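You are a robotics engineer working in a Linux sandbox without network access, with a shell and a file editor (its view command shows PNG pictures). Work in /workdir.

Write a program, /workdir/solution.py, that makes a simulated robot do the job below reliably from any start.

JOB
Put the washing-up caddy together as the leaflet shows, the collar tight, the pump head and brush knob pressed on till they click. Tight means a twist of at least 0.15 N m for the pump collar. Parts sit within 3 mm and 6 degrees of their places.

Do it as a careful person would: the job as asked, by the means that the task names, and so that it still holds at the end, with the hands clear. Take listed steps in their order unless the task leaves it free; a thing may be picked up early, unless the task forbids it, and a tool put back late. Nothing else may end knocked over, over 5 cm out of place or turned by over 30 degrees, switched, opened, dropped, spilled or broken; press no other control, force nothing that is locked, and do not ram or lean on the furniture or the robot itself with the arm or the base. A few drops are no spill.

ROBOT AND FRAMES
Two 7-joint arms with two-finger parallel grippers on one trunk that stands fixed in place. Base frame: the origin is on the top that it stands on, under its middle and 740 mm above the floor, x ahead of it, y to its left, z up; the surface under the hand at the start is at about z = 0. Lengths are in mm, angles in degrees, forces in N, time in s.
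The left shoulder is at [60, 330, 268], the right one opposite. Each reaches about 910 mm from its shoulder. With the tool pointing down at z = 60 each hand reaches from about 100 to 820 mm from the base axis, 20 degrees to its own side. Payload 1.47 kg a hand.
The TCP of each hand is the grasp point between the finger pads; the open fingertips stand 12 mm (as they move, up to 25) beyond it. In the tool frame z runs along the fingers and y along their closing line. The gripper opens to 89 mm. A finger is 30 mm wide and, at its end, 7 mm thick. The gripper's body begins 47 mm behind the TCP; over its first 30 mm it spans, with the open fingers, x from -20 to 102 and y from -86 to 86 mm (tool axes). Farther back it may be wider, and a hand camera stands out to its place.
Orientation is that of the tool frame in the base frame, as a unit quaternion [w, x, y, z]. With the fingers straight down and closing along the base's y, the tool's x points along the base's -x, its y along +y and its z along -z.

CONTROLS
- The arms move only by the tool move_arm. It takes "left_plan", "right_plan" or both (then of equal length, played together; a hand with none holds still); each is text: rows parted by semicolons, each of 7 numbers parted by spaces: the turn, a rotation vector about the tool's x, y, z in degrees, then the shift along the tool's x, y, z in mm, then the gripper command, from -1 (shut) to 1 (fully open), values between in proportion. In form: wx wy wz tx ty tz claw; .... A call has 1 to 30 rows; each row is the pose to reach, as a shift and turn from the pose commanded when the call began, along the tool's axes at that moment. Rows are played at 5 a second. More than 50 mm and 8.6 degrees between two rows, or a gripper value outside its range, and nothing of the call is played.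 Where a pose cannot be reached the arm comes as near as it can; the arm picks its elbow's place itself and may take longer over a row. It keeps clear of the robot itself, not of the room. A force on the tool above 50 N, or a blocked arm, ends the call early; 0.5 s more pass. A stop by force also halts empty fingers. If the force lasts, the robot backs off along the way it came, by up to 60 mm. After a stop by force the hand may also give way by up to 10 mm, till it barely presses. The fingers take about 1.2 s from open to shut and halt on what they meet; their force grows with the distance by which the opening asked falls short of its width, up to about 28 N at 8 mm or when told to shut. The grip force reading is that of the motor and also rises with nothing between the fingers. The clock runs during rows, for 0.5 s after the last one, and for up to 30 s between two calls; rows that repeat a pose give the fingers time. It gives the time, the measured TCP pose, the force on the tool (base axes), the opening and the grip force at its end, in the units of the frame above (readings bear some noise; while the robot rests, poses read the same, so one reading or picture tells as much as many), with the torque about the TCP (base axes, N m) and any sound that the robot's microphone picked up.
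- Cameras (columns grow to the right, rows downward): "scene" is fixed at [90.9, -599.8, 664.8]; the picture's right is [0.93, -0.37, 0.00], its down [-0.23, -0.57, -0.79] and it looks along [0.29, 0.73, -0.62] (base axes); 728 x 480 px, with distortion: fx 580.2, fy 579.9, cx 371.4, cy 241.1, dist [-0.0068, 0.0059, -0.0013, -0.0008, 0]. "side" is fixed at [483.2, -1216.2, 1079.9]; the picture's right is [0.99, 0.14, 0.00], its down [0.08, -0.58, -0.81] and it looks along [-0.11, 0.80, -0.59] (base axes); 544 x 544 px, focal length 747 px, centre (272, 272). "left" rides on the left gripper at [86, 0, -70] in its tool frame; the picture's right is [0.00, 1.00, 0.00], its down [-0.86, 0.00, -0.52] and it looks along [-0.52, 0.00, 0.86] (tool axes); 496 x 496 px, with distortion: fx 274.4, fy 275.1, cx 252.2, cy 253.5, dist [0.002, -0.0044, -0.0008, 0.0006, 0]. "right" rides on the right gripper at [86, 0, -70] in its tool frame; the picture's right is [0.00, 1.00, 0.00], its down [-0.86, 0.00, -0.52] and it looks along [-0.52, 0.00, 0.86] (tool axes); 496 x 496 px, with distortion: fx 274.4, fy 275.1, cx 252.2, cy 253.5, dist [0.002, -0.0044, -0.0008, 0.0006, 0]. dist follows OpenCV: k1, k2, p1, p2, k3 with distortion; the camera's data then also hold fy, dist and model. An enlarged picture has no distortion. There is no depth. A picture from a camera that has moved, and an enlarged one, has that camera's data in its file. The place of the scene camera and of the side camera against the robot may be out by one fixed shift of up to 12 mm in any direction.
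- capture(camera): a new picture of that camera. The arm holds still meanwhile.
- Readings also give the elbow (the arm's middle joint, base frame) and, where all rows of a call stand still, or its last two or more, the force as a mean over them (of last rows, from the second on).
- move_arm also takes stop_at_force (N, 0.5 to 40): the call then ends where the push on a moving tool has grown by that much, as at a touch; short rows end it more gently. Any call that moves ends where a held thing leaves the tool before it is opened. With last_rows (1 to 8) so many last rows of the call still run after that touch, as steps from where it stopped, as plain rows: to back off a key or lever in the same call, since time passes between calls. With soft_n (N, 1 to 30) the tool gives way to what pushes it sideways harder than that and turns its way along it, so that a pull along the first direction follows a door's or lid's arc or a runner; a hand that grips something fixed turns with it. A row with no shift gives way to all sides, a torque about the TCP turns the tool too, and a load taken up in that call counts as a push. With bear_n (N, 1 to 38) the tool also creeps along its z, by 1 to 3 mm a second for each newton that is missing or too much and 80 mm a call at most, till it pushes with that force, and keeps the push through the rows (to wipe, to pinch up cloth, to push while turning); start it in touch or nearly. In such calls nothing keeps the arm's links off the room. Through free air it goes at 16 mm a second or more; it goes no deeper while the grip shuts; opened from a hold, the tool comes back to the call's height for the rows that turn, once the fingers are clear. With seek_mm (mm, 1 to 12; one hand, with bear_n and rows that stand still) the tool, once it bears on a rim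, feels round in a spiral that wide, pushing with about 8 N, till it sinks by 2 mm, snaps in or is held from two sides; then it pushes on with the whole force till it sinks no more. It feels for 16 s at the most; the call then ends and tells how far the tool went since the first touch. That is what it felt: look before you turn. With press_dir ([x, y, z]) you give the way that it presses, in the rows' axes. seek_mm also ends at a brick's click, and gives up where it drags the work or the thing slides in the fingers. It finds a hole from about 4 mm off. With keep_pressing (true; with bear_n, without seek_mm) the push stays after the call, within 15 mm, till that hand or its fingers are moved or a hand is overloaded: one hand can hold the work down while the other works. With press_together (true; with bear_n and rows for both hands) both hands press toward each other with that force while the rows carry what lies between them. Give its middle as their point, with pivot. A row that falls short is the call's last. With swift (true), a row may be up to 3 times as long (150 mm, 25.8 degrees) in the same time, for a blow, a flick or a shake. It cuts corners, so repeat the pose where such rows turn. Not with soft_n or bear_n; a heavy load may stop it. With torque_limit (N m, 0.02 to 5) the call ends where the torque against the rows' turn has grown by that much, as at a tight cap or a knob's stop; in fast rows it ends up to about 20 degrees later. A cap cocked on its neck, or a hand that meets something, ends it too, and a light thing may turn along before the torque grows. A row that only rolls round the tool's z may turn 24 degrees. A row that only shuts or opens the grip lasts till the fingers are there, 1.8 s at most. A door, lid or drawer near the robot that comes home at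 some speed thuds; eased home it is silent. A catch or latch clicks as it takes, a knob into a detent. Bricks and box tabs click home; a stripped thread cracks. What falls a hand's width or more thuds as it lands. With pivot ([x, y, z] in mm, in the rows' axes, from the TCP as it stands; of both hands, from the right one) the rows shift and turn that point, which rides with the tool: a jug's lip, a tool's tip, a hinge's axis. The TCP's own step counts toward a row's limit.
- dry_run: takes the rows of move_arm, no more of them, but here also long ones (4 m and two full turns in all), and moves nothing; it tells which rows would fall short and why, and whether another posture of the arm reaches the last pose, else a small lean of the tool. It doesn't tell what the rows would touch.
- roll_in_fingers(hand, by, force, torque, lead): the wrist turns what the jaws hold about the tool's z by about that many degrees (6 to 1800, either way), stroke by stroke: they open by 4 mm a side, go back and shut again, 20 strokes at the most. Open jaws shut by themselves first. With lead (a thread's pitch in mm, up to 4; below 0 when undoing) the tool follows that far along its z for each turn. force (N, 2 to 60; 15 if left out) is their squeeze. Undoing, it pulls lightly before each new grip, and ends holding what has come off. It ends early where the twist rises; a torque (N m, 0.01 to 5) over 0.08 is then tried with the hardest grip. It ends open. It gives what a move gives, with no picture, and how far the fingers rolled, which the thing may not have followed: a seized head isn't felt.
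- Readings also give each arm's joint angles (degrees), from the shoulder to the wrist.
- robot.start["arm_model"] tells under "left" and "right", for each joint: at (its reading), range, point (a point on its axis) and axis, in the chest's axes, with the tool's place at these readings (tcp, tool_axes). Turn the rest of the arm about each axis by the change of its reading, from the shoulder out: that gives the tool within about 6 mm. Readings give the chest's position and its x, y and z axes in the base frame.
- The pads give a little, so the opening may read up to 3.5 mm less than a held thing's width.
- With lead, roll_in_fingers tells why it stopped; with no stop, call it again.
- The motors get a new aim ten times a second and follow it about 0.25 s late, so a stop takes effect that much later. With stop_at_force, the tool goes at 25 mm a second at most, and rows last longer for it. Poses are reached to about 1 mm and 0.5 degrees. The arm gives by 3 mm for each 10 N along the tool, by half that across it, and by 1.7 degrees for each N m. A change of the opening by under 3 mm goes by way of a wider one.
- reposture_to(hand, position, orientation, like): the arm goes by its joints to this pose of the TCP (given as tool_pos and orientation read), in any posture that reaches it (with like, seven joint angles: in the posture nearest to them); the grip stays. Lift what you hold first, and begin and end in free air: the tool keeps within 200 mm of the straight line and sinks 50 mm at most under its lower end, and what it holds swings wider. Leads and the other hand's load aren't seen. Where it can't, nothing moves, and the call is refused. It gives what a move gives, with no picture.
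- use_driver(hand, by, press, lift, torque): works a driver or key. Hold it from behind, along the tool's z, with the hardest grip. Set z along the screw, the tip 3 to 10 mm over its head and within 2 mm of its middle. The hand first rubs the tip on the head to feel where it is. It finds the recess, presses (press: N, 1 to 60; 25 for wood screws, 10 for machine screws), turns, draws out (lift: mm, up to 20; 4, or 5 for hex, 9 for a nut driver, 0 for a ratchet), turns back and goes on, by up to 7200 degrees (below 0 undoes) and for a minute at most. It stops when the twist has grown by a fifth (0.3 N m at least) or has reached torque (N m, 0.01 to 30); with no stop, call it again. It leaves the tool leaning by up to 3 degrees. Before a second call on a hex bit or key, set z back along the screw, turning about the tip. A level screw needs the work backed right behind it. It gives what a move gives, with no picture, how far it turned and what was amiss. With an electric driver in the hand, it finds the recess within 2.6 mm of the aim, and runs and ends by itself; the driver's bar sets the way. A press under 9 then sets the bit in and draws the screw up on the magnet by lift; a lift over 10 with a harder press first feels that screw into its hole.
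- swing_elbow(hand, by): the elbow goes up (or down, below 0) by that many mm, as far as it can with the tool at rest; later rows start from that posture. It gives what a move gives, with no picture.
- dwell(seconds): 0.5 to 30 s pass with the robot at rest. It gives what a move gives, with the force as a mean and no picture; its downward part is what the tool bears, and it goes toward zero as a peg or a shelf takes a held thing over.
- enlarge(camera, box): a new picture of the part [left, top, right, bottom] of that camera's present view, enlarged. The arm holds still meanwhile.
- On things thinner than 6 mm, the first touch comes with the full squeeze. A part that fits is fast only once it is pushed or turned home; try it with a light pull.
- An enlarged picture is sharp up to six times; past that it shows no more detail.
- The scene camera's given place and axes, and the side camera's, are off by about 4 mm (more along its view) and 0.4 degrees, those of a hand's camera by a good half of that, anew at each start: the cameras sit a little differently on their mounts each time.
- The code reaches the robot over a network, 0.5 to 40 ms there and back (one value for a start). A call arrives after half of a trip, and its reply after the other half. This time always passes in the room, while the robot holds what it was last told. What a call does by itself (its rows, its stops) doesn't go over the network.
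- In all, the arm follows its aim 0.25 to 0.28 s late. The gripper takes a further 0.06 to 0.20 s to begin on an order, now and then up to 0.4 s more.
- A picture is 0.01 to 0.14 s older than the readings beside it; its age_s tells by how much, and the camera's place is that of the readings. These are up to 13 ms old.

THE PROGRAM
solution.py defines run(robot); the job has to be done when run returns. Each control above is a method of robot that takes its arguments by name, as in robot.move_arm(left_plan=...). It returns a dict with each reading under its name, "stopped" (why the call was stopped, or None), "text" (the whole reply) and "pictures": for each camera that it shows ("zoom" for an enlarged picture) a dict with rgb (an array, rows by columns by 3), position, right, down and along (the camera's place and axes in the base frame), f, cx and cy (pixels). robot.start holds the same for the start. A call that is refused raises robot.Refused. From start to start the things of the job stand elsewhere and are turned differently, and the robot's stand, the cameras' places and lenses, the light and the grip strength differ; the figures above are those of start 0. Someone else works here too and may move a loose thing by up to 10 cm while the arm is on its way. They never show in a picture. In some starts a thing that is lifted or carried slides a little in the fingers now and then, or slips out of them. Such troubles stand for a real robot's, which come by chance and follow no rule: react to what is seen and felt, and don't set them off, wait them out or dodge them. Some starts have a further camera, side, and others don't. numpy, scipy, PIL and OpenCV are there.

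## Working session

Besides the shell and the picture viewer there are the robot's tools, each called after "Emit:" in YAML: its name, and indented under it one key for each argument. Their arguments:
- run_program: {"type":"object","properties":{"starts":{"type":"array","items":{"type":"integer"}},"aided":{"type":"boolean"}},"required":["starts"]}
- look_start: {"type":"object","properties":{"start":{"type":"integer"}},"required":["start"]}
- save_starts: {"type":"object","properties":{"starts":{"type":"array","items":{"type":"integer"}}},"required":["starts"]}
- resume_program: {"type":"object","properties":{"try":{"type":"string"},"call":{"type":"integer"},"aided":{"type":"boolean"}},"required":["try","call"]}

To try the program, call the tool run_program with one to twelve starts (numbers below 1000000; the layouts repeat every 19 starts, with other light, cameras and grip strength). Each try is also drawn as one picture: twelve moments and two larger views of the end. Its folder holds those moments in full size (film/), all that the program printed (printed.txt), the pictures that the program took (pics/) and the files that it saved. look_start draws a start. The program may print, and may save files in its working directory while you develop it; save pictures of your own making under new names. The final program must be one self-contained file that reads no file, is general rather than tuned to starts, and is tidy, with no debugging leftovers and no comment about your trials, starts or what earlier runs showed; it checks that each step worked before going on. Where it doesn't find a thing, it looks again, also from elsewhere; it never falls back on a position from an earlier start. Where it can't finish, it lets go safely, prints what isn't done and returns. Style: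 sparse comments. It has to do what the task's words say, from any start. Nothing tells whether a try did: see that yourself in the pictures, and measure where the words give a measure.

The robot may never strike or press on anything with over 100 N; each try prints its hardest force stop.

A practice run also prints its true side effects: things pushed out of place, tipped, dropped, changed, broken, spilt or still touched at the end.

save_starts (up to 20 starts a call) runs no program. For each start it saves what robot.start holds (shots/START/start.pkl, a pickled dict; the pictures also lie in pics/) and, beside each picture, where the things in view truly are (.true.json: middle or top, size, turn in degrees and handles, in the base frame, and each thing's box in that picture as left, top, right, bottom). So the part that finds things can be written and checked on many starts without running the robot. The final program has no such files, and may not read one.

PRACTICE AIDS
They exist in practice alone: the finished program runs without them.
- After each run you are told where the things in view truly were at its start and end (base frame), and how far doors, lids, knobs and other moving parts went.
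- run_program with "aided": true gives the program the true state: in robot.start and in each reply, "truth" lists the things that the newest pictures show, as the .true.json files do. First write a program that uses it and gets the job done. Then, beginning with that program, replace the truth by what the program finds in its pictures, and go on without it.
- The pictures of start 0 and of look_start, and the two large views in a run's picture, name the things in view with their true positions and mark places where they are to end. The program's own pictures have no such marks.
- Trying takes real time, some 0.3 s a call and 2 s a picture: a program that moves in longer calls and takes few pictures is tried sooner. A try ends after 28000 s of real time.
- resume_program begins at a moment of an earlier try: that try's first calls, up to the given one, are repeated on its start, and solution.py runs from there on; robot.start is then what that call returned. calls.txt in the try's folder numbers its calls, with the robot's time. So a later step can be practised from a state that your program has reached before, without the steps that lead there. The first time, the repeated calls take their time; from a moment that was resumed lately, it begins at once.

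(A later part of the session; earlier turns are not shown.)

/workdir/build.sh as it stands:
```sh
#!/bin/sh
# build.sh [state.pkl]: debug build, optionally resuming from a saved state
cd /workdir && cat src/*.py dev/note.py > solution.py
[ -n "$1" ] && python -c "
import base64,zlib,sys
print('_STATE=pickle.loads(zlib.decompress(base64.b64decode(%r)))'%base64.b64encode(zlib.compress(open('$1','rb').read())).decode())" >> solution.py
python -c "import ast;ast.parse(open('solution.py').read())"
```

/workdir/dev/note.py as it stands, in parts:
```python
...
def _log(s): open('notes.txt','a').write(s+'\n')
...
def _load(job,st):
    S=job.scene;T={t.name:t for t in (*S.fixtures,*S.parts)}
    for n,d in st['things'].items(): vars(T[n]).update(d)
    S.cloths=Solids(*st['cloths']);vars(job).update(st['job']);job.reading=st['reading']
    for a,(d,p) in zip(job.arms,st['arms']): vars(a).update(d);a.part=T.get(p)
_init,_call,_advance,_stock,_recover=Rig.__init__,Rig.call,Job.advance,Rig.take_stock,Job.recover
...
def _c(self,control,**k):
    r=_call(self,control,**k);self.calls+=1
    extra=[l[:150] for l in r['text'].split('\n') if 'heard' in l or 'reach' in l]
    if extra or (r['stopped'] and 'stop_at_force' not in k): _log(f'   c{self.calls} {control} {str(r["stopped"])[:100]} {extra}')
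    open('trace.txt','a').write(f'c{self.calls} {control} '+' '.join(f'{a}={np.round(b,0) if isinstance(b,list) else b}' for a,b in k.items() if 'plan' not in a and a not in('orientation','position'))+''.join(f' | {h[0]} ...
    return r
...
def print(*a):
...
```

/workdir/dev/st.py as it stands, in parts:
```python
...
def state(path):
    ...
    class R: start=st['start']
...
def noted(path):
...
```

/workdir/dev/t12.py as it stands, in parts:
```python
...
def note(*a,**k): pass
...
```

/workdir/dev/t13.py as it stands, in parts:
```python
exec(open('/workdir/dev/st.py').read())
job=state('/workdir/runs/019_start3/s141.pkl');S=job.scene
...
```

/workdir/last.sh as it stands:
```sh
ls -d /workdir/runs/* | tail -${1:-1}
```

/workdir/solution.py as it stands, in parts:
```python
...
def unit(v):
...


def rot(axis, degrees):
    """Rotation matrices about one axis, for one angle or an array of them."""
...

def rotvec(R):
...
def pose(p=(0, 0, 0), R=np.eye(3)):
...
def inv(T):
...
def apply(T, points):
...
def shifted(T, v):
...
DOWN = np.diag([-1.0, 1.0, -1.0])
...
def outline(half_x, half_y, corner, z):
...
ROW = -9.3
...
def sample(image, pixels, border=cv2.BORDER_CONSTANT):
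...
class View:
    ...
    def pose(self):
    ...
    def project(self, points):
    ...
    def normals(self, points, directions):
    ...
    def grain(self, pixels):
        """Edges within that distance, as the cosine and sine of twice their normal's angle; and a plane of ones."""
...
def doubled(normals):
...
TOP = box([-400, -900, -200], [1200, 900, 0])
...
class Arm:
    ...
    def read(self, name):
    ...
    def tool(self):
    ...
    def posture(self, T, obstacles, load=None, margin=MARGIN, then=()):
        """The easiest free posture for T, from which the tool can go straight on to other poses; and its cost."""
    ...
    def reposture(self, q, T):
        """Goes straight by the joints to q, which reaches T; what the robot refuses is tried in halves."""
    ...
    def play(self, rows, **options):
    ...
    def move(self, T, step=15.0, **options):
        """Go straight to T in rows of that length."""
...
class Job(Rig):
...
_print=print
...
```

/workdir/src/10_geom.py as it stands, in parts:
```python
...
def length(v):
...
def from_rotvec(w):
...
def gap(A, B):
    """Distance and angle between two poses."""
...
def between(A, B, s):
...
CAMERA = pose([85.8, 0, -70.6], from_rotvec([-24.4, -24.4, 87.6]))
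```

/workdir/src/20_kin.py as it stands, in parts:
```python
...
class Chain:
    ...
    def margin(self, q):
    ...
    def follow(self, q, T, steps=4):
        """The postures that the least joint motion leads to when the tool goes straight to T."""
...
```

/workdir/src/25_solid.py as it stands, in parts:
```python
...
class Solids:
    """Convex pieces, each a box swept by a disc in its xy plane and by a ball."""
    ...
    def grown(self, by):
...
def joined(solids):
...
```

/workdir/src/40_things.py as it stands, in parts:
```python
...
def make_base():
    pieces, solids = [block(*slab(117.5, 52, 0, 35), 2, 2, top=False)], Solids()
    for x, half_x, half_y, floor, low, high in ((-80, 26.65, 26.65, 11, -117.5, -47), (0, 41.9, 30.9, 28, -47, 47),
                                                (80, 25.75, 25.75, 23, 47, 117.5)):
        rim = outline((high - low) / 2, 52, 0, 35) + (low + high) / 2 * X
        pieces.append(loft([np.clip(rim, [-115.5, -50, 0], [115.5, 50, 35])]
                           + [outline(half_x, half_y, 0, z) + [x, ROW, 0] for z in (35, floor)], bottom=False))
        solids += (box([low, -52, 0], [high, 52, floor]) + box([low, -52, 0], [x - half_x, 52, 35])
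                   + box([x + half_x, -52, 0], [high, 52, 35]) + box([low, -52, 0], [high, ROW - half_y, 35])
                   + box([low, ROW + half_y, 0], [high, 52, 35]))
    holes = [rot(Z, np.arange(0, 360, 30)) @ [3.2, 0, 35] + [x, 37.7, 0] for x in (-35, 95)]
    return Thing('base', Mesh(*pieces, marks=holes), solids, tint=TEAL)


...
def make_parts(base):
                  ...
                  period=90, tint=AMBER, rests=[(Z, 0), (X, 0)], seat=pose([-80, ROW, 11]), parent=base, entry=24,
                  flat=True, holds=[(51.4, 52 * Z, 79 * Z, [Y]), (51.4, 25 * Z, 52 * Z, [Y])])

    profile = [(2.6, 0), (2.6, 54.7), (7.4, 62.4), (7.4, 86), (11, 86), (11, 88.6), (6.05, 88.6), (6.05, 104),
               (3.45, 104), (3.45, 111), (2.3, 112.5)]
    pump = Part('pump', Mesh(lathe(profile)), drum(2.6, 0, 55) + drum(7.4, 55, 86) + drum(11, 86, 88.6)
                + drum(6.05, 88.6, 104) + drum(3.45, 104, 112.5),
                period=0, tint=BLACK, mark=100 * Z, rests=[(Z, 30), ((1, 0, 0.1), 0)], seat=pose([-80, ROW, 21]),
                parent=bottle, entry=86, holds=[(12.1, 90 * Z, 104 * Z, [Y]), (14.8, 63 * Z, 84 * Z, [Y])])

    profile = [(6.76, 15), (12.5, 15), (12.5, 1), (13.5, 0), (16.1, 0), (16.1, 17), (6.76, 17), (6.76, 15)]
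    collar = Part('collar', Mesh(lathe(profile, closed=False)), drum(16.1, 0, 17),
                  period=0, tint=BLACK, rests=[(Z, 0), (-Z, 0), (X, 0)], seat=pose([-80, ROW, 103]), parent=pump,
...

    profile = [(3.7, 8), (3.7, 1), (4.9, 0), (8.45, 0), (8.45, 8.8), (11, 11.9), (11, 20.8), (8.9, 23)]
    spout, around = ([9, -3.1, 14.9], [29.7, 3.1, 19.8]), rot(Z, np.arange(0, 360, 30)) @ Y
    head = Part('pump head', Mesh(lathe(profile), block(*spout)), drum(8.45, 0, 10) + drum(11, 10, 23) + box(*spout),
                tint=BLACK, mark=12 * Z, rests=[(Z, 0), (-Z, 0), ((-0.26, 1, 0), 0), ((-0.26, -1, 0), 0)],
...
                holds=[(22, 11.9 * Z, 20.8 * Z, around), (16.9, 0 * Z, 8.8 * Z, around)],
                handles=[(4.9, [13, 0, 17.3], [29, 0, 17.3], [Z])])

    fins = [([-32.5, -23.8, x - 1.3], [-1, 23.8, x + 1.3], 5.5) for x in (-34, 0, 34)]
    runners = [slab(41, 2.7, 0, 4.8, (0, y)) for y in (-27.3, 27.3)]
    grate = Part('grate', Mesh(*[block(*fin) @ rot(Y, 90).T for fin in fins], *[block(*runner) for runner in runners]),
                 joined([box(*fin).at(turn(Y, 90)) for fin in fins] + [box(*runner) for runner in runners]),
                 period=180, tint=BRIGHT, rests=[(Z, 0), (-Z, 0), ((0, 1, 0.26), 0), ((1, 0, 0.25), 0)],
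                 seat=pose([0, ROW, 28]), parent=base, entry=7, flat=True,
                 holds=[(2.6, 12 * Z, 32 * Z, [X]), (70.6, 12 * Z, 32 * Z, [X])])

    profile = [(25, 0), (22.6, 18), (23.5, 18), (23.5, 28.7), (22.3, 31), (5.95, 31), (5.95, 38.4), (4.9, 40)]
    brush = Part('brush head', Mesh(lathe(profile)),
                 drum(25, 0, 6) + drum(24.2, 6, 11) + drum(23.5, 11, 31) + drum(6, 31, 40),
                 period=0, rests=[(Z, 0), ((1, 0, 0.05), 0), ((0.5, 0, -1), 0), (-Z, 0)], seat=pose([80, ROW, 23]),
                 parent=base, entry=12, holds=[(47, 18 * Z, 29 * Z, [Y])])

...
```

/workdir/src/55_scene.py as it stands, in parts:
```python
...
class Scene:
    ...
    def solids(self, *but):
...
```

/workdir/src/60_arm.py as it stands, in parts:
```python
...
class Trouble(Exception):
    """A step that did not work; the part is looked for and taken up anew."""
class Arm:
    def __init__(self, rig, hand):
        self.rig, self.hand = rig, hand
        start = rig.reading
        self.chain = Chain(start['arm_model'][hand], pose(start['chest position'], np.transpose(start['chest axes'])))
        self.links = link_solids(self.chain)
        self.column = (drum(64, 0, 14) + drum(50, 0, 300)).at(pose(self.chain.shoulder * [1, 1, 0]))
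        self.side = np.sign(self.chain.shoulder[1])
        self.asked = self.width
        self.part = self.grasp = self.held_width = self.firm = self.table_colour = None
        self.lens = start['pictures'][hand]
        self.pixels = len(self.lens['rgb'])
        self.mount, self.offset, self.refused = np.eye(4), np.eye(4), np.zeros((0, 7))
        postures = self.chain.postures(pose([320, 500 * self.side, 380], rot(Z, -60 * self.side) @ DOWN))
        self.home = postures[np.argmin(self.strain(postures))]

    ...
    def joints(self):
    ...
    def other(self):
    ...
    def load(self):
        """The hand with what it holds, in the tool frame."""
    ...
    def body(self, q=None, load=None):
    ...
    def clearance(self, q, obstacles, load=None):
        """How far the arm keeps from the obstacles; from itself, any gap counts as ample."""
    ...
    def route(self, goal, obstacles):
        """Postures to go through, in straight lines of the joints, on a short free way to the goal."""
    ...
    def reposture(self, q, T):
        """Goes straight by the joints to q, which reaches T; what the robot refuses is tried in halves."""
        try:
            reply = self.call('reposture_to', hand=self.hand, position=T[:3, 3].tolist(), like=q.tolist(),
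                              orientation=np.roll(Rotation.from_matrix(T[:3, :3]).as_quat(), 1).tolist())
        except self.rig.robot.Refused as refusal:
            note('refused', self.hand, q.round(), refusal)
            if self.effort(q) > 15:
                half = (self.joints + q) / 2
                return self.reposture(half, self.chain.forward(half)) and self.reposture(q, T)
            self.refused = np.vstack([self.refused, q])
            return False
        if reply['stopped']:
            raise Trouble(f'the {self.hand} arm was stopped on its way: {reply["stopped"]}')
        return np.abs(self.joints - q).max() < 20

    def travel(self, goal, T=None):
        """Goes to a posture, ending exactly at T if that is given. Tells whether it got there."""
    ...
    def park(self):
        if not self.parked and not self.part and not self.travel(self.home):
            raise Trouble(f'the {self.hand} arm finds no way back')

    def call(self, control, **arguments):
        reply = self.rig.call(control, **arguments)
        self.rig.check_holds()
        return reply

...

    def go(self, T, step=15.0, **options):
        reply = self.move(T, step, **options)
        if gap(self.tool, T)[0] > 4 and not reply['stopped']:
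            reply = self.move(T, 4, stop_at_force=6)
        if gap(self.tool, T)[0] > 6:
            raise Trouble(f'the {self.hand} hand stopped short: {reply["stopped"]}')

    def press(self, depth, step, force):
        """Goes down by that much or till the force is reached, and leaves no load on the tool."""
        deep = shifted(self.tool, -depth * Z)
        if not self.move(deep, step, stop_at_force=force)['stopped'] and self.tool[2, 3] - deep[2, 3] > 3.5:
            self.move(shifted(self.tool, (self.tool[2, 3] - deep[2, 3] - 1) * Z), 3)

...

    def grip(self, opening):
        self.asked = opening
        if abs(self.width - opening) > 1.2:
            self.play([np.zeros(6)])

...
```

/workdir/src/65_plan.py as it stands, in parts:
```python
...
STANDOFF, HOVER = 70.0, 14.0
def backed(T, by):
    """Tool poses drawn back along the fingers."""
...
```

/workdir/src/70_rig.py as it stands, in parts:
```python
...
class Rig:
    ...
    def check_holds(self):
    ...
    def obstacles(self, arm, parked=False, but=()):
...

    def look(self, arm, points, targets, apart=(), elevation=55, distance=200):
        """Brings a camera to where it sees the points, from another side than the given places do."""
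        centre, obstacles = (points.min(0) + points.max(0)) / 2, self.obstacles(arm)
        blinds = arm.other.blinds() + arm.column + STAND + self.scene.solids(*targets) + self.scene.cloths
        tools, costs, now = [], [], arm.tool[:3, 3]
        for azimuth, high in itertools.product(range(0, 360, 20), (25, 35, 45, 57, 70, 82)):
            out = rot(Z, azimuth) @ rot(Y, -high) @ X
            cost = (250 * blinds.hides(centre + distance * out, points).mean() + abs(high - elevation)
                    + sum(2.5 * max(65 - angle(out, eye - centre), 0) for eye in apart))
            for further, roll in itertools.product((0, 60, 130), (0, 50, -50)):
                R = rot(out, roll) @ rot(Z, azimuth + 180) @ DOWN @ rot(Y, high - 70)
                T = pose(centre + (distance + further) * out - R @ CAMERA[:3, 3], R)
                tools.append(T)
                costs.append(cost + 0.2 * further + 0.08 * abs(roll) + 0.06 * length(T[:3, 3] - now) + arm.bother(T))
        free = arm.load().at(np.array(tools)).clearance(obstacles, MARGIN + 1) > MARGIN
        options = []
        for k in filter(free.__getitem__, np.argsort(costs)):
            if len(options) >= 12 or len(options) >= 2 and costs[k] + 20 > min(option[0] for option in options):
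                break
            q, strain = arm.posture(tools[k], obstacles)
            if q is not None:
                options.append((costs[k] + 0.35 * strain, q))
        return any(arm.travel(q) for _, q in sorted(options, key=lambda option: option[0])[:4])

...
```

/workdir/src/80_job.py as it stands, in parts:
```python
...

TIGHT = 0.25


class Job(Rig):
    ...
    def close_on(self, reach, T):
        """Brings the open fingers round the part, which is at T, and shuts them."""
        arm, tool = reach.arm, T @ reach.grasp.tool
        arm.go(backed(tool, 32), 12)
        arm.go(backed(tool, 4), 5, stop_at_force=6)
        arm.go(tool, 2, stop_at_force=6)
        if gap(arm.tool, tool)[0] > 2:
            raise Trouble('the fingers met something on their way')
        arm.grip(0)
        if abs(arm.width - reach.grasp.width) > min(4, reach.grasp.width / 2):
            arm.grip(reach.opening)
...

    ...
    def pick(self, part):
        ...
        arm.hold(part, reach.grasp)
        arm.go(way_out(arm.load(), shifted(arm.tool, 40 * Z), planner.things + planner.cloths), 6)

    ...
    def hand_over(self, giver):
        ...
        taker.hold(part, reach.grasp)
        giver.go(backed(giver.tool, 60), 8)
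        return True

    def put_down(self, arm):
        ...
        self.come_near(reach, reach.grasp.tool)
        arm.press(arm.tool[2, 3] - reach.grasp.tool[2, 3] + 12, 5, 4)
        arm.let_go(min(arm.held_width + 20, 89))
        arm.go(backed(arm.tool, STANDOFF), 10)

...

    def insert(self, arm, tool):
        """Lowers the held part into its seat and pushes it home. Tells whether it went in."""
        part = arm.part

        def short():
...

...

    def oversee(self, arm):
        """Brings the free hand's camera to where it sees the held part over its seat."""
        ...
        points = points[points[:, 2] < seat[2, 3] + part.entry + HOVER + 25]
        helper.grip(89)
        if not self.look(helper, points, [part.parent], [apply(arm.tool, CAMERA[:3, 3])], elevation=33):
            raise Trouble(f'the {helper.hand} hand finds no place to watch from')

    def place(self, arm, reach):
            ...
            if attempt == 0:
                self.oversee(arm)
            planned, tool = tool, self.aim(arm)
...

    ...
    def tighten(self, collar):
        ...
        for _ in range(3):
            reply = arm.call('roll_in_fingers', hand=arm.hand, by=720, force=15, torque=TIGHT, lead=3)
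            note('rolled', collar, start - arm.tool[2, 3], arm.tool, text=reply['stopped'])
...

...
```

Emit:
resume_program:
  try: "021_start3"
  call: 186
  aided: true

```text
start 3: the program ran to its end; ended at 537 s after 99 calls; force stops 0; side effects: none; picture: runs/022_start3/film.png
truly, at the start (base frame, mm): caddy base middle [258.0, 7.0, 18.0], turned -9.0 degrees; square soap bottle middle [351.0, 273.0, 62.0], turned 72.0 degrees; soap pump middle [422.0, 199.0, 74.0], turned -81.0 degrees; sponge grate middle [297.0, -274.0, 40.0], turned -91.0 degrees; brush head middle [377.0, -236.0, 44.0], turned -91.0 degrees; cloth rail middle [441.0, -278.0, 67.0], turned -1.0 degrees; pump collar middle [270.0, 245.0, 23.0], turned 174.0 degrees; pump head middle [488.0, 12.0, 12.0], turned 81.0 degrees; brush knob middle [375.0, -337.0, 43.0], turned 138.0 degrees; rail packing middle [361.0, -276.0, 12.0], turned -91.0 degrees; leaflet middle [615.0, -20.0, 133.0], turned -90.0 degrees; pump packing middle [360.0, 230.0, 24.0], turned -81.0 degrees; yellow baby t-shirt middle [423.0, -479.0, 23.0], its own corners (two of the hem, then the upper outer ends) [[479.0, -528.0, 35.0], [327.0, -530.0, 2.0], [409.0, -384.0, 1.0], [498.0, -511.0, 27.0]], the middle of its top edge [490.0, -525.0, 2.0], 25% lying open
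truly, at the end (base frame, mm): caddy base middle [258.0, 7.0, 18.0], turned -10.0 degrees; square soap bottle middle [178.0, 12.0, 59.0], turned -10.0 degrees; soap pump middle [177.0, 12.0, 77.0], turned -89.0 degrees; sponge grate middle [257.0, -2.0, 37.0], turned 171.0 degrees; brush head middle [377.0, -236.0, 44.0], turned -91.0 degrees; cloth rail middle [441.0, -278.0, 67.0], turned -1.0 degrees; pump collar middle [178.0, 12.0, 103.0], turned 160.0 degrees; pump head middle [187.0, 11.0, 136.0], turned -9.0 degrees; brush knob middle [375.0, -337.0, 43.0], turned 138.0 degrees; yellow baby t-shirt middle [423.0, -479.0, 23.0], its own corners (two of the hem, then the upper outer ends) [[479.0, -528.0, 35.0], [327.0, -530.0, 2.0], [409.0, -384.0, 1.0], [498.0, -511.0, 27.0]], the middle of its top edge [490.0, -525.0, 2.0], 25% lying open; red baby t-shirt middle [423.0, 467.0, 20.0], its own corners (two of the hem, then the upper outer ends) [[379.0, 488.0, 1.0], [411.0, 484.0, 2.0], [361.0, 497.0, 3.0], [454.0, 413.0, 1.0]], the middle of its top edge [430.0, 536.0, 2.0], 28% lying open; rail packing middle [361.0, -276.0, 12.0], turned -91.0 degrees
Trying again: the right arm finds no way back
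Trying again: the right arm finds no way back
Trying again: the right arm finds no way back
Trying again: the right arm finds no way back
Trying again: the right arm finds no way back
Trying again: the right arm finds no way back
Trying again: the right arm finds no way back
Trying again: the right arm finds no way back
Trying again: the right arm finds no way back
Trying again: the right arm finds no way back
Trying again: the right arm finds no way back
Trying again: the right arm finds no way back
Trying again: the right arm finds no way back
Trying again: the right arm finds no way back
Trying again: the right arm finds no way back
Trying again: the right arm finds no way back
Trying again: the right arm finds no way back
Trying again: the right arm finds no way back
Trying again: the right arm finds no way back
Trying again: the right arm finds no way back
Not done: grate, brush head, knob, rail
```

```bash
cd /workdir; d=$(sh last.sh); echo $d; cut -c1-170 $d/notes.txt | head -90
```

```text
/workdir/runs/022_start3
#0 c186 375s pick pump head 0.00 [486.    1.8 104.3] z[   0    0 -100] x-100 right w22 tilt0 c10
#1 c189 379s take pump head 0.74 [485.9   2.2   0. ] z[  0   0 100] x80
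#2 c202 395s parent pump 0.53 d[-1.3  0.7 -0. ] r[-0. -0. -0.]
#3 c202 395s in hand pump head 0.64 d[-0.7 -0.1  0.9] r[ 0.3  1.3 17.7]
#4 c207 402s parent pump 0.49 d[ 0.   0.2 -0. ] r[-0.  0. -0.]
#5 c207 402s in hand pump head 0.63 d[0.1 0.1 0.1] r[ 0.2 -0.1  0.1]
#6 c213 408s lowered pump head 5.54 d[-0.2 -0.7  5.5] r[-0.4  0.1  0. ] 
   c214 move_arm stopped in row 10 (right hand): the force on the tool changed by as much as was asked; the commanded ['heard: snap']
#7 c214 411s pushed pump head 0.54 d[0.6 1.2 0.5] r[-0.  -0.1  0. ] heard: snap
#8 c218 414s verify pump head 0.66 d[0.4 0.2 0.7] r[-0.1  0.   0.2]
#9 c218 414s pick grate 11.10 [ 317.1 -275.3  123.7] z[-26   1 -97] x-1 right w2.6 tilt15 c11
#10 c224 425s take grate 0.68 [ 297.4 -274.3   24. ] z[  0   0 100] x89
#11 c237 440s parent base 0.48 d[-0.1 -0.1 -0. ] r[ 0.  0. -0.]
#12 c237 440s in hand grate 0.66 d[ 0.3  1.3 -0.8] r[-0.4  0.1 -0. ]
#13 c243 446s lowered grate 6.73 d[ 1.1 -0.9  6.7] r[-0.  -0.2  0.1] 
   c244 move_arm stopped in row 3 (right hand): it sank and bears again, or is held from two sides; the commanded pos []
#14 c245 456s felt grate 0.23 d[ 1.3 -0.7  0.2] r[-1.4 -8.8 -0.7] 
#15 c249 460s verify grate 0.72 d[ 7.1 -1.4 -0.2] r[ -1.9 -10.1  -0.7]
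#16 c249 460s pick grate 33.54 [259.8  60.  110.1] z[  0 -72 -69] x70 right w2.6 tilt45 c31
#17 c256 468s take grate 0.64 [263.8  -3.5  27.8] z[-18   3  98] x-10
#18 c267 484s parent base 0.51 d[ 0.4  0.4 -0. ] r[-0. -0. -0.]
#19 c267 484s in hand grate 0.62 d[-0.1  0.9 -0. ] r[ 0.2 -0.   0. ]
#20 c273 490s lowered grate 5.61 d[-0.6  0.6  5.6] r[-0.2 -0.5  0.1] 
   c274 move_arm stopped in row 3 (right hand): it sank and bears again, or is held from two sides; the commanded pos []
#21 c275 495s felt grate -3.69 d[-0.5  1.1 -3.7] r[ 0.1  0.4 -0.7] 
#22 c279 498s verify grate 0.67 d[-0.6  0.2 -7.4] r[-0.7  0.3  0.2]
#23 c279 499s pick grate 17.55 [253.5 -22.7 127.4] z[  4  24 -97] x-99 left w2.6 tilt15 c23
>> Trying again: the right arm finds no way back
#24 c280 501s pick grate 17.55 [253.5 -22.7 127.4] z[  4  24 -97] x-99 left w2.6 tilt15 c23
>> Trying again: the right arm finds no way back
#25 c280 502s pick grate 17.55 [253.5 -22.7 127.4] z[  4  24 -97] x-99 left w2.6 tilt15 c23
>> Trying again: the right arm finds no way back
#26 c280 504s pick grate 17.55 [253.5 -22.7 127.4] z[  4  24 -97] x-99 left w2.6 tilt15 c23
>> Trying again: the right arm finds no way back
#27 c280 505s pick grate 17.55 [253.5 -22.7 127.4] z[  4  24 -97] x-99 left w2.6 tilt15 c23
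>> Trying again: the right arm finds no way back
#28 c280 506s pick grate 17.55 [253.5 -22.7 127.4] z[  4  24 -97] x-99 left w2.6 tilt15 c23
>> Trying again: the right arm finds no way back
#29 c280 507s pick grate 17.55 [253.5 -22.7 127.4] z[  4  24 -97] x-99 left w2.6 tilt15 c23
>> Trying again: the right arm finds no way back
#30 c280 509s pick grate 17.55 [253.5 -22.7 127.4] z[  4  24 -97] x-99 left w2.6 tilt15 c23
>> Trying again: the right arm finds no way back
#31 c280 510s pick grate 17.55 [253.5 -22.7 127.4] z[  4  24 -97] x-99 left w2.6 tilt15 c23
>> Trying again: the right arm finds no way back
#32 c280 511s pick grate 17.55 [253.5 -22.7 127.4] z[  4  24 -97] x-99 left w2.6 tilt15 c23
>> Trying again: the right arm finds no way back
#33 c280 513s pick grate 17.55 [253.5 -22.7 127.4] z[  4  24 -97] x-99 left w2.6 tilt15 c23
>> Trying again: the right arm finds no way back
#34 c280 514s pick grate 17.55 [253.5 -22.7 127.4] z[  4  24 -97] x-99 left w2.6 tilt15 c23
>> Trying again: the right arm finds no way back
#35 c280 515s pick grate 17.55 [253.5 -22.7 127.4] z[  4  24 -97] x-99 left w2.6 tilt15 c23
>> Trying again: the right arm finds no way back
#36 c280 516s pick grate 17.55 [253.5 -22.7 127.4] z[  4  24 -97] x-99 left w2.6 tilt15 c23
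>> Trying again: the right arm finds no way back
#37 c280 518s pick grate 17.55 [253.5 -22.7 127.4] z[  4  24 -97] x-99 left w2.6 tilt15 c23
>> Trying again: the right arm finds no way back
#38 c280 519s pick grate 17.55 [253.5 -22.7 127.4] z[  4  24 -97] x-99 left w2.6 tilt15 c23
>> Trying again: the right arm finds no way back
#39 c280 520s pick grate 17.55 [253.5 -22.7 127.4] z[  4  24 -97] x-99 left w2.6 tilt15 c23
>> Trying again: the right arm finds no way back
#40 c280 521s pick grate 17.55 [253.5 -22.7 127.4] z[  4  24 -97] x-99 left w2.6 tilt15 c23
>> Trying again: the right arm finds no way back
#41 c280 522s pick grate 17.55 [253.5 -22.7 127.4] z[  4  24 -97] x-99 left w2.6 tilt15 c23
>> Trying again: the right arm finds no way back
#42 c280 524s pick grate 17.55 [253.5 -22.7 127.4] z[  4  24 -97] x-99 left w2.6 tilt15 c23
>> Trying again: the right arm finds no way back
>> Not done: grate, brush head, knob, rail
```

```bash
cd /workdir; python dev/st.py 022 11 15 18 22; sed -n '50,63p;86,95p' runs/022_start3/trace.txt | cut -c1-200; python - <<'E'
import json
d=json.load(open('/workdir/shots/3/pics/000_scene.true.json'))
print(type(d), list(d.keys()) if isinstance(d,dict) else '')
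for t in (d if isinstance(d,list) else d.get('things',[]))[:4]: print(t)
E
```

```text
c236 enlarge camera=right box=[ 97 130 403 436]
c237 enlarge camera=left box=[150  90 356 296]
c238 move_arm stop_at_force=5 | r [257.5, -6.5, 68.9] w3.0 F[0.1, 0.5, -0.6]
c239 move_arm  | r [255.8, -7.4, 69.7] w3.0 F[-0.9, -0.2, -0.7]
c240 move_arm  | r [256.3, -6.2, 70.4] w3.0 F[-0.9, 0.6, 0.7]
c241 move_arm  | r [255.4, -4.9, 69.4] w3.0 F[-0.2, -0.1, -0.3]
c242 move_arm  | r [255.9, -7.2, 70.2] w3.0 F[-0.5, -0.3, 0.2]
c243 move_arm stop_at_force=5 | r [257.0, -7.4, 67.6] w3.0 F[-0.3, -0.9, 0.8] STOP stopped in row 5 (right hand): the force on the tool changed
c244 move_arm bear_n=10 seek_mm=3 press_dir=[0. 0. 1.] | r [257.1, -7.3, 61.2] w3.4 F[0.0, -0.3, 0.7] STOP stopped in row 3 (right hand): it sank and bears again, or i
c245 move_arm stop_at_force=5 | r [257.2, -7.2, 61.1] w3.4 F[-0.4, 0.6, 1.1] STOP stopped in row 2 (right hand): the force on the tool changed
c246 move_arm  | r [259.3, -6.5, 60.5] w11.7 F[5.4, -3.0, 3.0]
c247 move_arm  | r [244.7, -24.1, 128.1] w12.6 F[0.8, 0.1, -0.3]
c248 enlarge camera=right box=[152 124 369 342]
c249 enlarge camera=left box=[152  80 353 281]
c272 move_arm  | r [259.0, 10.5, 70.9] w3.0 F[-0.5, -1.2, 0.0]
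c273 move_arm stop_at_force=5 | r [258.6, 10.1, 67.9] w2.9 F[0.4, 0.7, -0.9] STOP stopped in row 4 (right hand): the force on the tool changed
c274 move_arm bear_n=10 seek_mm=3 press_dir=[ 1. -0.  1.] | r [258.8, 10.9, 54.7] w2.9 F[0.1, 0.7, 0.3] STOP stopped in row 3 (right hand): it sank and bears again, or i
c275 move_arm stop_at_force=5 | r [258.7, 10.6, 58.6] w3.1 F[0.0, 0.1, -1.0]
c276 move_arm  | r [259.0, 11.6, 58.5] w12.8 F[-0.1, -0.6, 0.0]
c277 move_arm  | r [267.9, 59.6, 109.1] w12.8 F[0.1, -0.2, 0.5]
c278 enlarge camera=right box=[143 115 363 335]
c279 enlarge camera=left box=[173 106 329 262]
c280 move_arm  | l [381.8, -5.0, 171.8] w9.0 F[-0.3, -0.8, -0.4]
c281 reposture_to hand=left like=[ -3.   1.   4. 104.  10.  95.  60.] | l [457.4, 278.9, 297.9] w9.0 F[0.4, 0.3, 1.1]
<class 'dict'> ['time_s', 'things']
{'name': 'caddy base', 'centre': [258.0, 7.0, 18.0], 'size': [235.0, 104.0, 35.0], 'yaw': -9.0, 'tilt': 0, 'foot_top_z': [0.0, 35.0], 'box': [309, 256, 480, 336]}
{'name': 'square soap bottle', 'centre': [351.0, 273.0, 62.0], 'size': [52.0, 52.0, 96.0], 'yaw': 72.0, 'tilt': 0, 'foot_top_z': [14.0, 110.0], 'box': [381, 396, 436, 483]}
{'name': 'soap pump', 'centre': [422.0, 199.0, 74.0], 'size': [22.0, 22.0, 112.0], 'yaw': -81.0, 'tilt': 1, 'foot_top_z': [18.0, 130.0], 'box': [311, 359, 331, 413]}
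{'name': 'sponge grate', 'centre': [297.0, -274.0, 40.0], 'size': [82.0, 60.0, 32.0], 'yaw': -91.0, 'tilt': 0, 'foot_top_z': [24.0, 56.0], 'box': [292, 175, 336, 216]}
```

View /workdir/v/n.png

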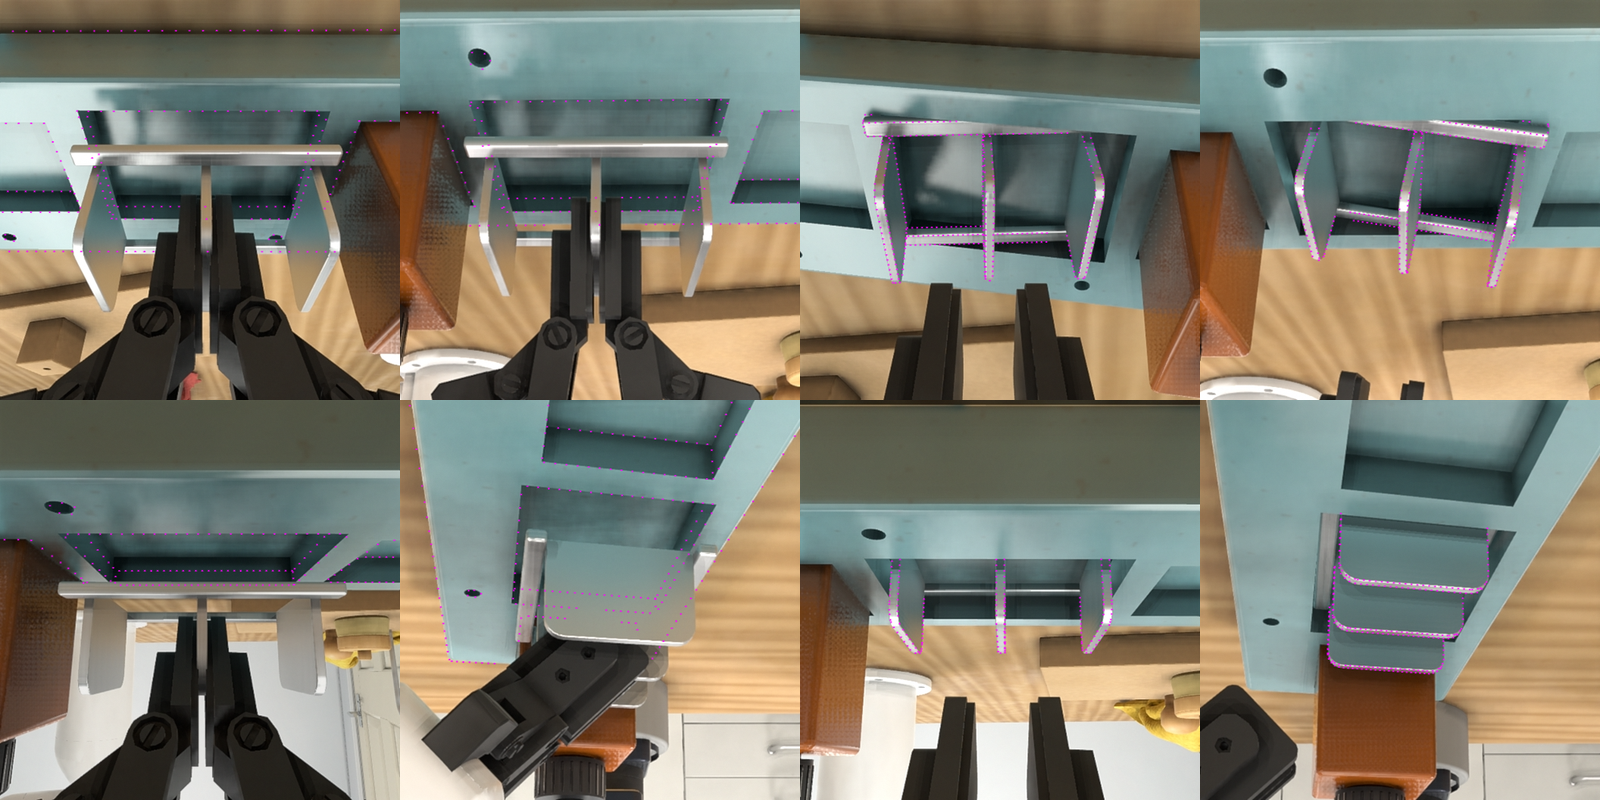

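```bash
cd /workdir; cat > /tmp/x.py <<'E'
def run(robot):
    job=Job(robot);a=job.arms[1];out={}
    a.move(shifted(a.tool,(370-a.tool[2,3])*Z),30)
    T=pose([260,-20,200],rot(Z,100)@DOWN);q,_=a.posture(T,TOP);a.reposture(q,T)
    def series(name,rows,n,**o):
        cum=np.zeros(3);E=[];R=a.tool[:3,:3];p0=a.tool[:3,3];t0=job.reading['time_s']
        for k in range(n):
            r=np.array(rows,float)*(-1)**k;a.play(np.c_[0*r,r],**o);cum+=r[-1];E.append(np.r_[(a.tool[:3,3]-p0)@R-cum,rotvec(R.T@a.tool[:3,:3])])
        E=np.array(E);D=E-E.mean(0)
        _print(name,'sd',np.round(E.std(0),2).tolist(),'ac1',np.round((D[1:]*D[:-1]).sum(0)/((D*D).sum(0)+1e-9),1).tolist(),'dt',round((job.reading['time_s']-t0)/n,2))
    series('null',[[0,0,0]],8)
    series('z.2',[[0,0,.2]],20)
    series('z1',[[0,0,1]],20)
    series('z1 hold3',[[0,0,1]]*4,16)
    series('z5x.4',[[0,0,.4*k] for k in range(1,6)],20)
    series('z5x.4 stop',[[0,0,.4*k] for k in range(1,6)],20,stop_at_force=5)
    series('z5x2 stop',[[0,0,2*k] for k in range(1,6)],20,stop_at_force=5)
    series('z5x2',[[0,0,2*k] for k in range(1,6)],20)
E
./build.sh; cat /tmp/x.py >> solution.py
cat > dev/t15.py <<'E'
exec(open('/workdir/dev/st.py').read())
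for f in ('018_start3/n2','021_start3/n2'):
    V,th,d,S=noted(f'/workdir/runs/{f}.pkl');V=V[-6:];T=d['T']
    for x,hx,hy in ((-80,26.65,26.65),(0,41.9,30.9),(80,25.75,25.75)):
        sc=[]
        for z in np.arange(5,33,1.):
            tot=[]
            for v in V:
                c=outline(hx,hy,0,z)+[x,ROW,0];P=np.concatenate([np.linspace(c[i],c[(i+1)%4],20)[1:-1] for i in range(4)]);D=np.repeat(unit(np.roll(c,-1,0)-c),18,0)
                e=apply(inv(T),v.eye);k=(35-z)/(e[2]-z);top=P+(e-P)*k
                ok=(abs(top[:,0]-x)<hx-1.5)&(abs(top[:,1]-ROW)<hy-1.5)
                if ok.sum()<3: continue
                P,D=apply(T,P[ok]),D[ok]@T[:3,:3].T
                g=sample(v.grain(1),v.project(P)[0][None])[0];tot+=list(np.sum(g[:,:2]*doubled(v.normals(P,D)),1))
            sc.append(np.mean(tot) if tot else 0)
        print(x,{int(z):round(s,2) for z,s in zip(np.arange(5,33),sc) if s>0.6*max(sc)})
E
python dev/t15.py | sed 's/np.float64//g'
```

```text
-80 {10: (0.56), 11: (0.68), 12: (0.64), 13: (0.43)}
0 {19: (0.53), 20: (0.71), 21: (0.8), 22: (0.77), 23: (0.56)}
80 {21: (0.52), 22: (0.72), 23: (0.84), 24: (0.78), 25: (0.54)}
-80 {9: (0.41), 10: (0.57), 11: (0.65), 12: (0.6), 13: (0.42)}
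0 {13: (0.47), 14: (0.48), 15: (0.48), 16: (0.5), 17: (0.5), 18: (0.48), 19: (0.52), 20: (0.69), 21: (0.78), 22: (0.73), 23: (0.51)}
80 {22: (0.62), 23: (0.73), 24: (0.71), 25: (0.53)}
```

Emit:
run_program:
  starts: [3]
  aided: true

```text
start 3: the program ran to its end; ended at 186 s after 146 calls; force stops 0; side effects: none; picture: runs/023_start3/film.png
truly, at the start (base frame, mm): caddy base middle [258.0, 7.0, 18.0], turned -9.0 degrees; square soap bottle middle [351.0, 273.0, 62.0], turned 72.0 degrees; soap pump middle [422.0, 199.0, 74.0], turned -81.0 degrees; sponge grate middle [297.0, -274.0, 40.0], turned -91.0 degrees; brush head middle [377.0, -236.0, 44.0], turned -91.0 degrees; cloth rail middle [441.0, -278.0, 67.0], turned -1.0 degrees; pump collar middle [270.0, 245.0, 23.0], turned 174.0 degrees; pump head middle [488.0, 12.0, 12.0], turned 81.0 degrees; brush knob middle [375.0, -337.0, 43.0], turned 138.0 degrees; rail packing middle [361.0, -276.0, 12.0], turned -91.0 degrees; leaflet middle [615.0, -20.0, 133.0], turned -90.0 degrees; pump packing middle [360.0, 230.0, 24.0], turned -81.0 degrees; yellow baby t-shirt middle [423.0, -479.0, 23.0], its own corners (two of the hem, then the upper outer ends) [[479.0, -528.0, 35.0], [327.0, -530.0, 2.0], [409.0, -384.0, 1.0], [498.0, -511.0, 27.0]], the middle of its top edge [490.0, -525.0, 2.0], 25% lying open
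truly, at the end (base frame, mm): caddy base middle [258.0, 7.0, 18.0], turned -9.0 degrees; square soap bottle middle [351.0, 273.0, 62.0], turned 72.0 degrees; soap pump middle [422.0, 199.0, 74.0], turned -81.0 degrees; sponge grate middle [297.0, -274.0, 40.0], turned -91.0 degrees; brush head middle [377.0, -236.0, 44.0], turned -91.0 degrees; cloth rail middle [441.0, -278.0, 67.0], turned -1.0 degrees; pump collar middle [270.0, 245.0, 23.0], turned 174.0 degrees; pump head middle [488.0, 12.0, 12.0], turned 81.0 degrees; brush knob middle [375.0, -337.0, 43.0], turned 138.0 degrees; pump packing middle [360.0, 230.0, 24.0], turned -81.0 degrees; rail packing middle [361.0, -276.0, 12.0], turned -91.0 degrees; leaflet middle [615.0, -20.0, 133.0], turned -90.0 degrees
null sd [0.0, 0.0, 0.04, 0.0, 0.0, 0.0] ac1 [-0.2, -0.2, -0.2, 0.0, 0.0, 0.0] dt 0.74
z.2 sd [0.54, 0.64, 0.47, 0.0, 0.0, 0.0] ac1 [0.0, 0.4, 0.3, 0.0, 0.0, 0.0] dt 0.73
z1 sd [0.4, 0.45, 0.52, 0.0, 0.0, 0.0] ac1 [0.4, 0.4, 0.4, 0.0, 0.0, 0.0] dt 0.73
z1 hold3 sd [0.6, 0.31, 0.34, 0.0, 0.0, 0.0] ac1 [0.6, 0.1, 0.5, 0.0, 0.0, 0.0] dt 1.33
z5x.4 sd [0.52, 0.71, 0.45, 0.0, 0.0, 0.0] ac1 [0.2, 0.4, -0.3, 0.0, 0.0, 0.0] dt 1.53
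z5x.4 stop sd [0.33, 0.57, 0.34, 0.0, 0.0, 0.0] ac1 [-0.1, -0.4, 0.1, 0.0, 0.0, 0.0] dt 1.53
z5x2 stop sd [0.56, 0.54, 0.67, 0.0, 0.0, 0.0] ac1 [-0.1, 0.1, -0.2, 0.0, 0.0, 0.0] dt 1.55
z5x2 sd [0.57, 0.4, 0.53, 0.0, 0.0, 0.0] ac1 [0.3, 0.1, -0.0, 0.0, 0.0, 0.0] dt 1.53
```

```bash
cd /workdir; grep -rh "commanded" runs/*/printed.txt runs/*/notes.txt 2>/dev/null | sed 's/.*asked;//' | cut -c1-260 | sort | uniq -c | sort -rn | head -5; ls runs/022_start3/s*.pkl; cat > dev/t13.py <<'E'
exec(open('/workdir/dev/st.py').read())
job=state('/workdir/runs/022_start3/s280.pkl');S=job.scene
a=job.arms[1];O=job.obstacles(a)
print(a.joints.round(),a.tool[:3,3],a.other.joints.round(),a.other.tool[:3,3],a.clearance(a.joints,O),a.body().clearance(a.other.body()),a.body().clearance(S.solids()))
for up,back in ((25,0),(50,0),(85,0),(130,0),(200,0),(0,50),(60,110)):
    q=a.chain.follow(a.joints,shifted(a.tool,up*Z-back*a.tool[:3,2]));print(up,back,q.round(),a.chain.margin(q),a.clearance(q,O),a.body(q).clearance(a.other.body()))
print(a.route(a.home,O))
a=a.other;print(a.route(a.home,job.obstacles(a)))
E
python dev/t13.py
```

```text
     18  the commanded pose now lies on the row's line, as far along as the tool got"]
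      3  the commanded pose is now the measured one']
      1 l seek err [ -3.03  -0.83 -23.71] [ 0.26  0.32 -0.29] z 95.0 [0.8, 0.3, 0.9] 51.7 ['the left tool went since the first touch: [-3.5, 0.5, -23.7]', 'stopped in row 2 (left hand): it sank and bears again, or is held from two sides; the commanded pose is now the 
      1  the commanded pose now lies on the row's line, as far along as the tool got"] ["right joints allow a turn about the tool's z of"]
      1  the commanded ['heard: snap']
runs/022_start3/s186.pkl
runs/022_start3/s194.pkl
runs/022_start3/s202.pkl
runs/022_start3/s218.pkl
runs/022_start3/s229.pkl
runs/022_start3/s249.pkl
runs/022_start3/s261.pkl
runs/022_start3/s279.pkl
runs/022_start3/s280.pkl
[ 66.  40.   2.  84. -10. 101. -10.] [268.   59.5 109.1] [27. 32.  8. 86. 20. 99. 32.] [381.8  -5.  171.8] 22.82978572944475 32.82978572944475 40.0
25 0 [ 66.  38.   2.  82. -10. 104. -11.] 73.85742624663348 5.469123215773678 15.469123215773678
50 0 [ 66.  36.   2.  81. -10. 107. -11.] 70.6755569965732 -14.058834185432445 -4.0588341854324455
85 0 [ 66.  35.   2.  78. -10. 112. -12.] 65.96458168657506 -43.7709620475284 -33.7709620475284
130 0 [ 66.  33.   2.  72. -10. 119. -13.] 59.41663506745361 -85.61164276999473 -75.61164276999473
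200 0 [ 67.  34.   1.  59. -12. 130. -16.] 47.63954495059437 -100.8555955352456 -90.8555955352456
0 50 [ 67.  46.   2.  68. -10. 111. -11.] 66.91856314232633 -11.413087038860866 -1.4130870388608656
60 110 [ 72.  92.  -6. -32. -12. 163. -24.] -29.360837351090645 -1.0 -66.55009922240203
None
[[ 27.2  32.4   8.3  86.4  20.1  99.3  32. ]
 [-32.8 -31.2  -0.2 120.7  -0.1  90.6  87. ]]
```

```bash
cd /workdir; python - <<'E'
p='src/40_things.py';s=open(p).read()
s=s.replace("(0, 41.9, 30.9, 28, -47, 47)","(0, 41.9, 30.9, 21, -47, 47)").replace("seat=pose([0, ROW, 28]), parent=base, entry=7,","seat=pose([0, ROW, 21]), parent=base, entry=14,")
s=s.replace("rot(Z, np.arange(0, 360, 30)) @ Y\n    head","rot(Z, np.arange(15, 360, 30)) @ Y\n    head")
open(p,'w').write(s)

p='src/60_arm.py';s=open(p).read()
s=s.replace("        self.asked = self.width\n","        self.aim, self.asked = self.tool, self.width\n")
s=s.replace('''            reply = self.call('reposture_to', hand''','''            reply = self.call(T, 'reposture_to', hand''')
s=s.replace('''        if not self.parked and not self.part and not self.travel(self.home):
            raise Trouble(f'the {self.hand} arm finds no way back')
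''','''        if not (self.parked or self.part or self.travel(self.home)):
            if not (self.other.travel(self.other.home) and self.travel(self.home)):
                raise Trouble(f'the {self.hand} arm finds no way back')
''')
a=s.index("    def call(self");b=s.index("    def go(self")
s=s[:a]+'''    def call(self, goal, control, **arguments):
        """Calls a control and keeps track of the commanded pose, round which the tool lands with some scatter."""
        reply = self.rig.call(control, **arguments)
        tool = self.tool
        if "row's line" in str(reply['stopped']):
            run = (goal - self.aim)[:3, 3]
            self.aim = between(self.aim, goal, np.clip((tool - self.aim)[:3, 3] @ run / (run @ run + 1e-9), 0, 1))
        elif reply['stopped'] or goal is None:
            self.aim = tool
        elif length(self.read('force')) > 3.5:
            self.aim = goal
        else:
            self.aim = tool if np.greater(gap(tool, goal), (5, 1.5)).any() else between(goal, tool, 0.08)
        self.rig.check_holds()
        return reply

    def play(self, rows, **options):
        claw = np.clip(self.asked / 44.5 - 1, -1, 1)
        plan = '; '.join(' '.join(f'{x:.3f}' for x in (*row, claw)) for row in rows)
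        goal = self.aim @ pose(rows[-1][3:], from_rotvec(rows[-1][:3]))
        return self.call(goal, 'move_arm', **{f'{self.hand}_plan': plan}, **options)

    def move(self, T, step=15.0, **options):
        """Goes straight to T in rows of that length."""
        change = inv(self.aim) @ T
        whole = np.concatenate([rotvec(change[:3, :3]), change[:3, 3]])
        count = int(max(length(whole[3:]) / step, length(whole[:3]) / min(step / 2, 8))) + 1
        return self.play(np.linspace(0, whole, min(count, 30) + 1)[1:], **options)

'''+s[b:]
a=s.index("    def press(self");b=s.index("    def grip(self")
s=s[:a]+'''    def press(self, T, step, force):
        """Goes down to T or till the force is reached, and leaves no load on the tool."""
        if not self.move(T, step, stop_at_force=force)['stopped'] and self.tool[2, 3] - T[2, 3] > 1.5:
            self.move(shifted(T, (self.tool[2, 3] - T[2, 3] - 0.5) * Z), 3)

'''+s[b:]
open(p,'w').write(s)

p='src/70_rig.py';s=open(p).read()
s=s.replace("apart=(), elevation=55, distance=200):","apart=(), elevation=55, distance=200, spare=Solids()):").replace("/ 2, self.obstacles(arm)\n","/ 2, self.obstacles(arm) + spare\n")
open(p,'w').write(s)

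p='src/80_job.py';s=open(p).read()
s=s.replace("arm.press(arm.tool[2, 3] - reach.grasp.tool[2, 3] + 12, 5, 4)","arm.press(shifted(reach.grasp.tool, -12 * Z), 5, 4)")
a=s.index("    def insert(self");b=s.index("    def oversee(self")
s=s[:a]+'''    @staticmethod
    def insert(arm, tool):
        """Lowers the held part into its seat and pushes it home. Tells whether it went in."""
        part, spot = arm.part, tool

        def short():
            return arm.tool[2, 3] - tool[2, 3]

        arm.move(shifted(tool, (part.entry + 5) * Z), 4, stop_at_force=4)
        if part.entry > 40:
            arm.move(shifted(tool, (part.snug + 5) * Z), 4, stop_at_force=4)
        for offset in PECKS:
            spot = shifted(tool, offset)
            if short() < part.snug + 4:
                arm.move(shifted(spot, (short() + 1) * Z), 2)
            arm.press(shifted(spot, -2.5 * Z), 2, 4)
            note('lowered', part, short(), arm.tool, was=tool)
            if short() < part.snug - 2:
                break
        else:
            return False
        for _ in range(3):
            if not part.push or short() < 0.8 and not part.clicks:
                break
            arm.press(shifted(arm.aim, -(short() + 0.6 * part.push) * Z), 2, part.push)
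            note('pushed', part, short(), arm.tool, was=tool)
            if short() < 1.5:
                break
        return short() < 2

'''+s[b:]
s=s.replace("TIGHT = 0.25\n","TIGHT = 0.25\nPECKS = np.vstack([np.zeros((2, 3)), rot(Z, np.arange(6) * 137) @ X * np.linspace(0.7, 1.5, 6)[:, None]])\n")
s=s.replace("    def oversee(self, arm):","    def oversee(self, arm, tool):").replace("self.oversee(arm)","self.oversee(arm, tool)")
s=s.replace('''        helper.grip(89)
        if not self.look(helper, points, [part.parent], [apply(arm.tool, CAMERA[:3, 3])], elevation=33):''','''        work = (tool, backed(tool, STANDOFF), shifted(arm.tool, 60 * Z))
        spare = joined(arm.body(arm.chain.follow(arm.joints, T)) for T in work).grown(8)
        helper.grip(89)
        if not self.look(helper, points, [part.parent], [apply(arm.tool, CAMERA[:3, 3])], elevation=33, spare=spare):''')
s=s.replace("arm.call('roll_in_fingers'","arm.call(None, 'roll_in_fingers'")
s=s.replace("arm.go(backed(arm.tool, STANDOFF)","arm.go(backed(arm.aim, STANDOFF)").replace("giver.go(backed(giver.tool, 60)","giver.go(backed(giver.aim, 60)").replace("shifted(arm.tool, 40 * Z)","shifted(arm.aim, 40 * Z)")
s=s.replace('''        arm.go(backed(tool, 4), 5, stop_at_force=6)
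        arm.go(tool, 2, stop_at_force=6)
        if gap(arm.tool, tool)[0] > 2:
            raise Trouble('the fingers met something on their way')
''','''        arm.move(tool, 4, stop_at_force=6)
        if gap(arm.aim, tool)[0] > 2:
            raise Trouble('the fingers met something on their way')
''')
open(p,'w').write(s)
p='src/40_things.py';s=open(p).read()
s=s.replace("parent=bottle, entry=86,","parent=bottle, entry=75, snug=25,")
open(p,'w').write(s)
E
grep -n "entry" src/40_things.py; grep -n "settle" src/*.py
```

```text
36:    entry: how far it goes in; snug: how much of that is a close fit, if not all.
42:    def __init__(self, *shape, seat, parent, entry, holds, handles=(), flat=False, snug=None, push=12, thread=0, **looks):
44:        self.seat, self.parent, self.entry, self.snug = seat, parent, entry, snug or entry
91:                  period=90, tint=AMBER, rests=[(Z, 0), (X, 0)], seat=pose([-80, ROW, 11]), parent=base, entry=24,
99:                parent=bottle, entry=75, snug=25, holds=[(12.1, 90 * Z, 104 * Z, [Y]), (14.8, 63 * Z, 84 * Z, [Y])])
104:                  entry=31, snug=8, push=0, thread=8.5, holds=[(32.2, 0 * Z, 17 * Z, [Y])])
110:                seat=pose([-80, ROW, 124.5]), parent=pump, entry=9, push=CLICK,
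119:                 seat=pose([0, ROW, 21]), parent=base, entry=14, flat=True,
126:                 parent=base, entry=12, holds=[(47, 18 * Z, 29 * Z, [Y])])
130:                period=0, rests=[(Z, 0), ((1, 0, 0.3), 0), (-Z, 0)], seat=pose([80, ROW, 54]), parent=brush, entry=9,
137:                period=180, rests=[(Z, 20), (X, 0)], seat=pose([30, 37.7, 15], rot(Z, 90)), parent=base, entry=20,
```

```bash
cd /workdir; python - <<'E'
p='src/40_things.py';s=open(p).read()
s=s.replace("entry=75, snug=25,","entry=86, snug=26,").replace("entry=31, snug=8,","entry=31, snug=7,")
open(p,'w').write(s)
p='src/80_job.py';s=open(p).read()
s=s.replace('''        if part.entry > 40:
            arm.move(shifted(tool, (part.snug + 5) * Z), 4, stop_at_force=4)
''','')
s=s.replace("        part, spot = arm.part, tool\n","        part = arm.part\n")
s=s.replace('''        for offset in PECKS:
            spot = shifted(tool, offset)
            if short() < part.snug + 4:
                arm.move(''','''        for count, spot in enumerate(shifted(tool, PECKS)):
            if count:
                arm.move(''')
open(p,'w').write(s)
p='dev/note.py';s=open(p).read()
s=s.replace("    for a,(d,p) in zip(job.arms,st['arms']): vars(a).update(d);a.part=T.get(p)","    for a,(d,p) in zip(job.arms,st['arms']): a.aim=a.tool;vars(a).update(d);a.part=T.get(p)")
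s=s.replace("if extra or (r['stopped'] and 'stop_at_force' not in k): _log(f'   c{self.calls} {control} {str(r[\"stopped\"])[:100]} {extra}')","if [e for e in extra if 'snap' not in e] or (r['stopped'] and 'stop_at_force' not in k): _log(f'   c{self.calls} {control} {str(r[\"stopped\"])[:100]} {extra}')")
open(p,'w').write(s)
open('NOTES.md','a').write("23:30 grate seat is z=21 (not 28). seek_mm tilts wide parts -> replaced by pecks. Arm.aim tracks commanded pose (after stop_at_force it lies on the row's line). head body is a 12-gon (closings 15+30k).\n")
E
./build.sh runs/022_start3/s218.pkl
```

```text
(no output)
```

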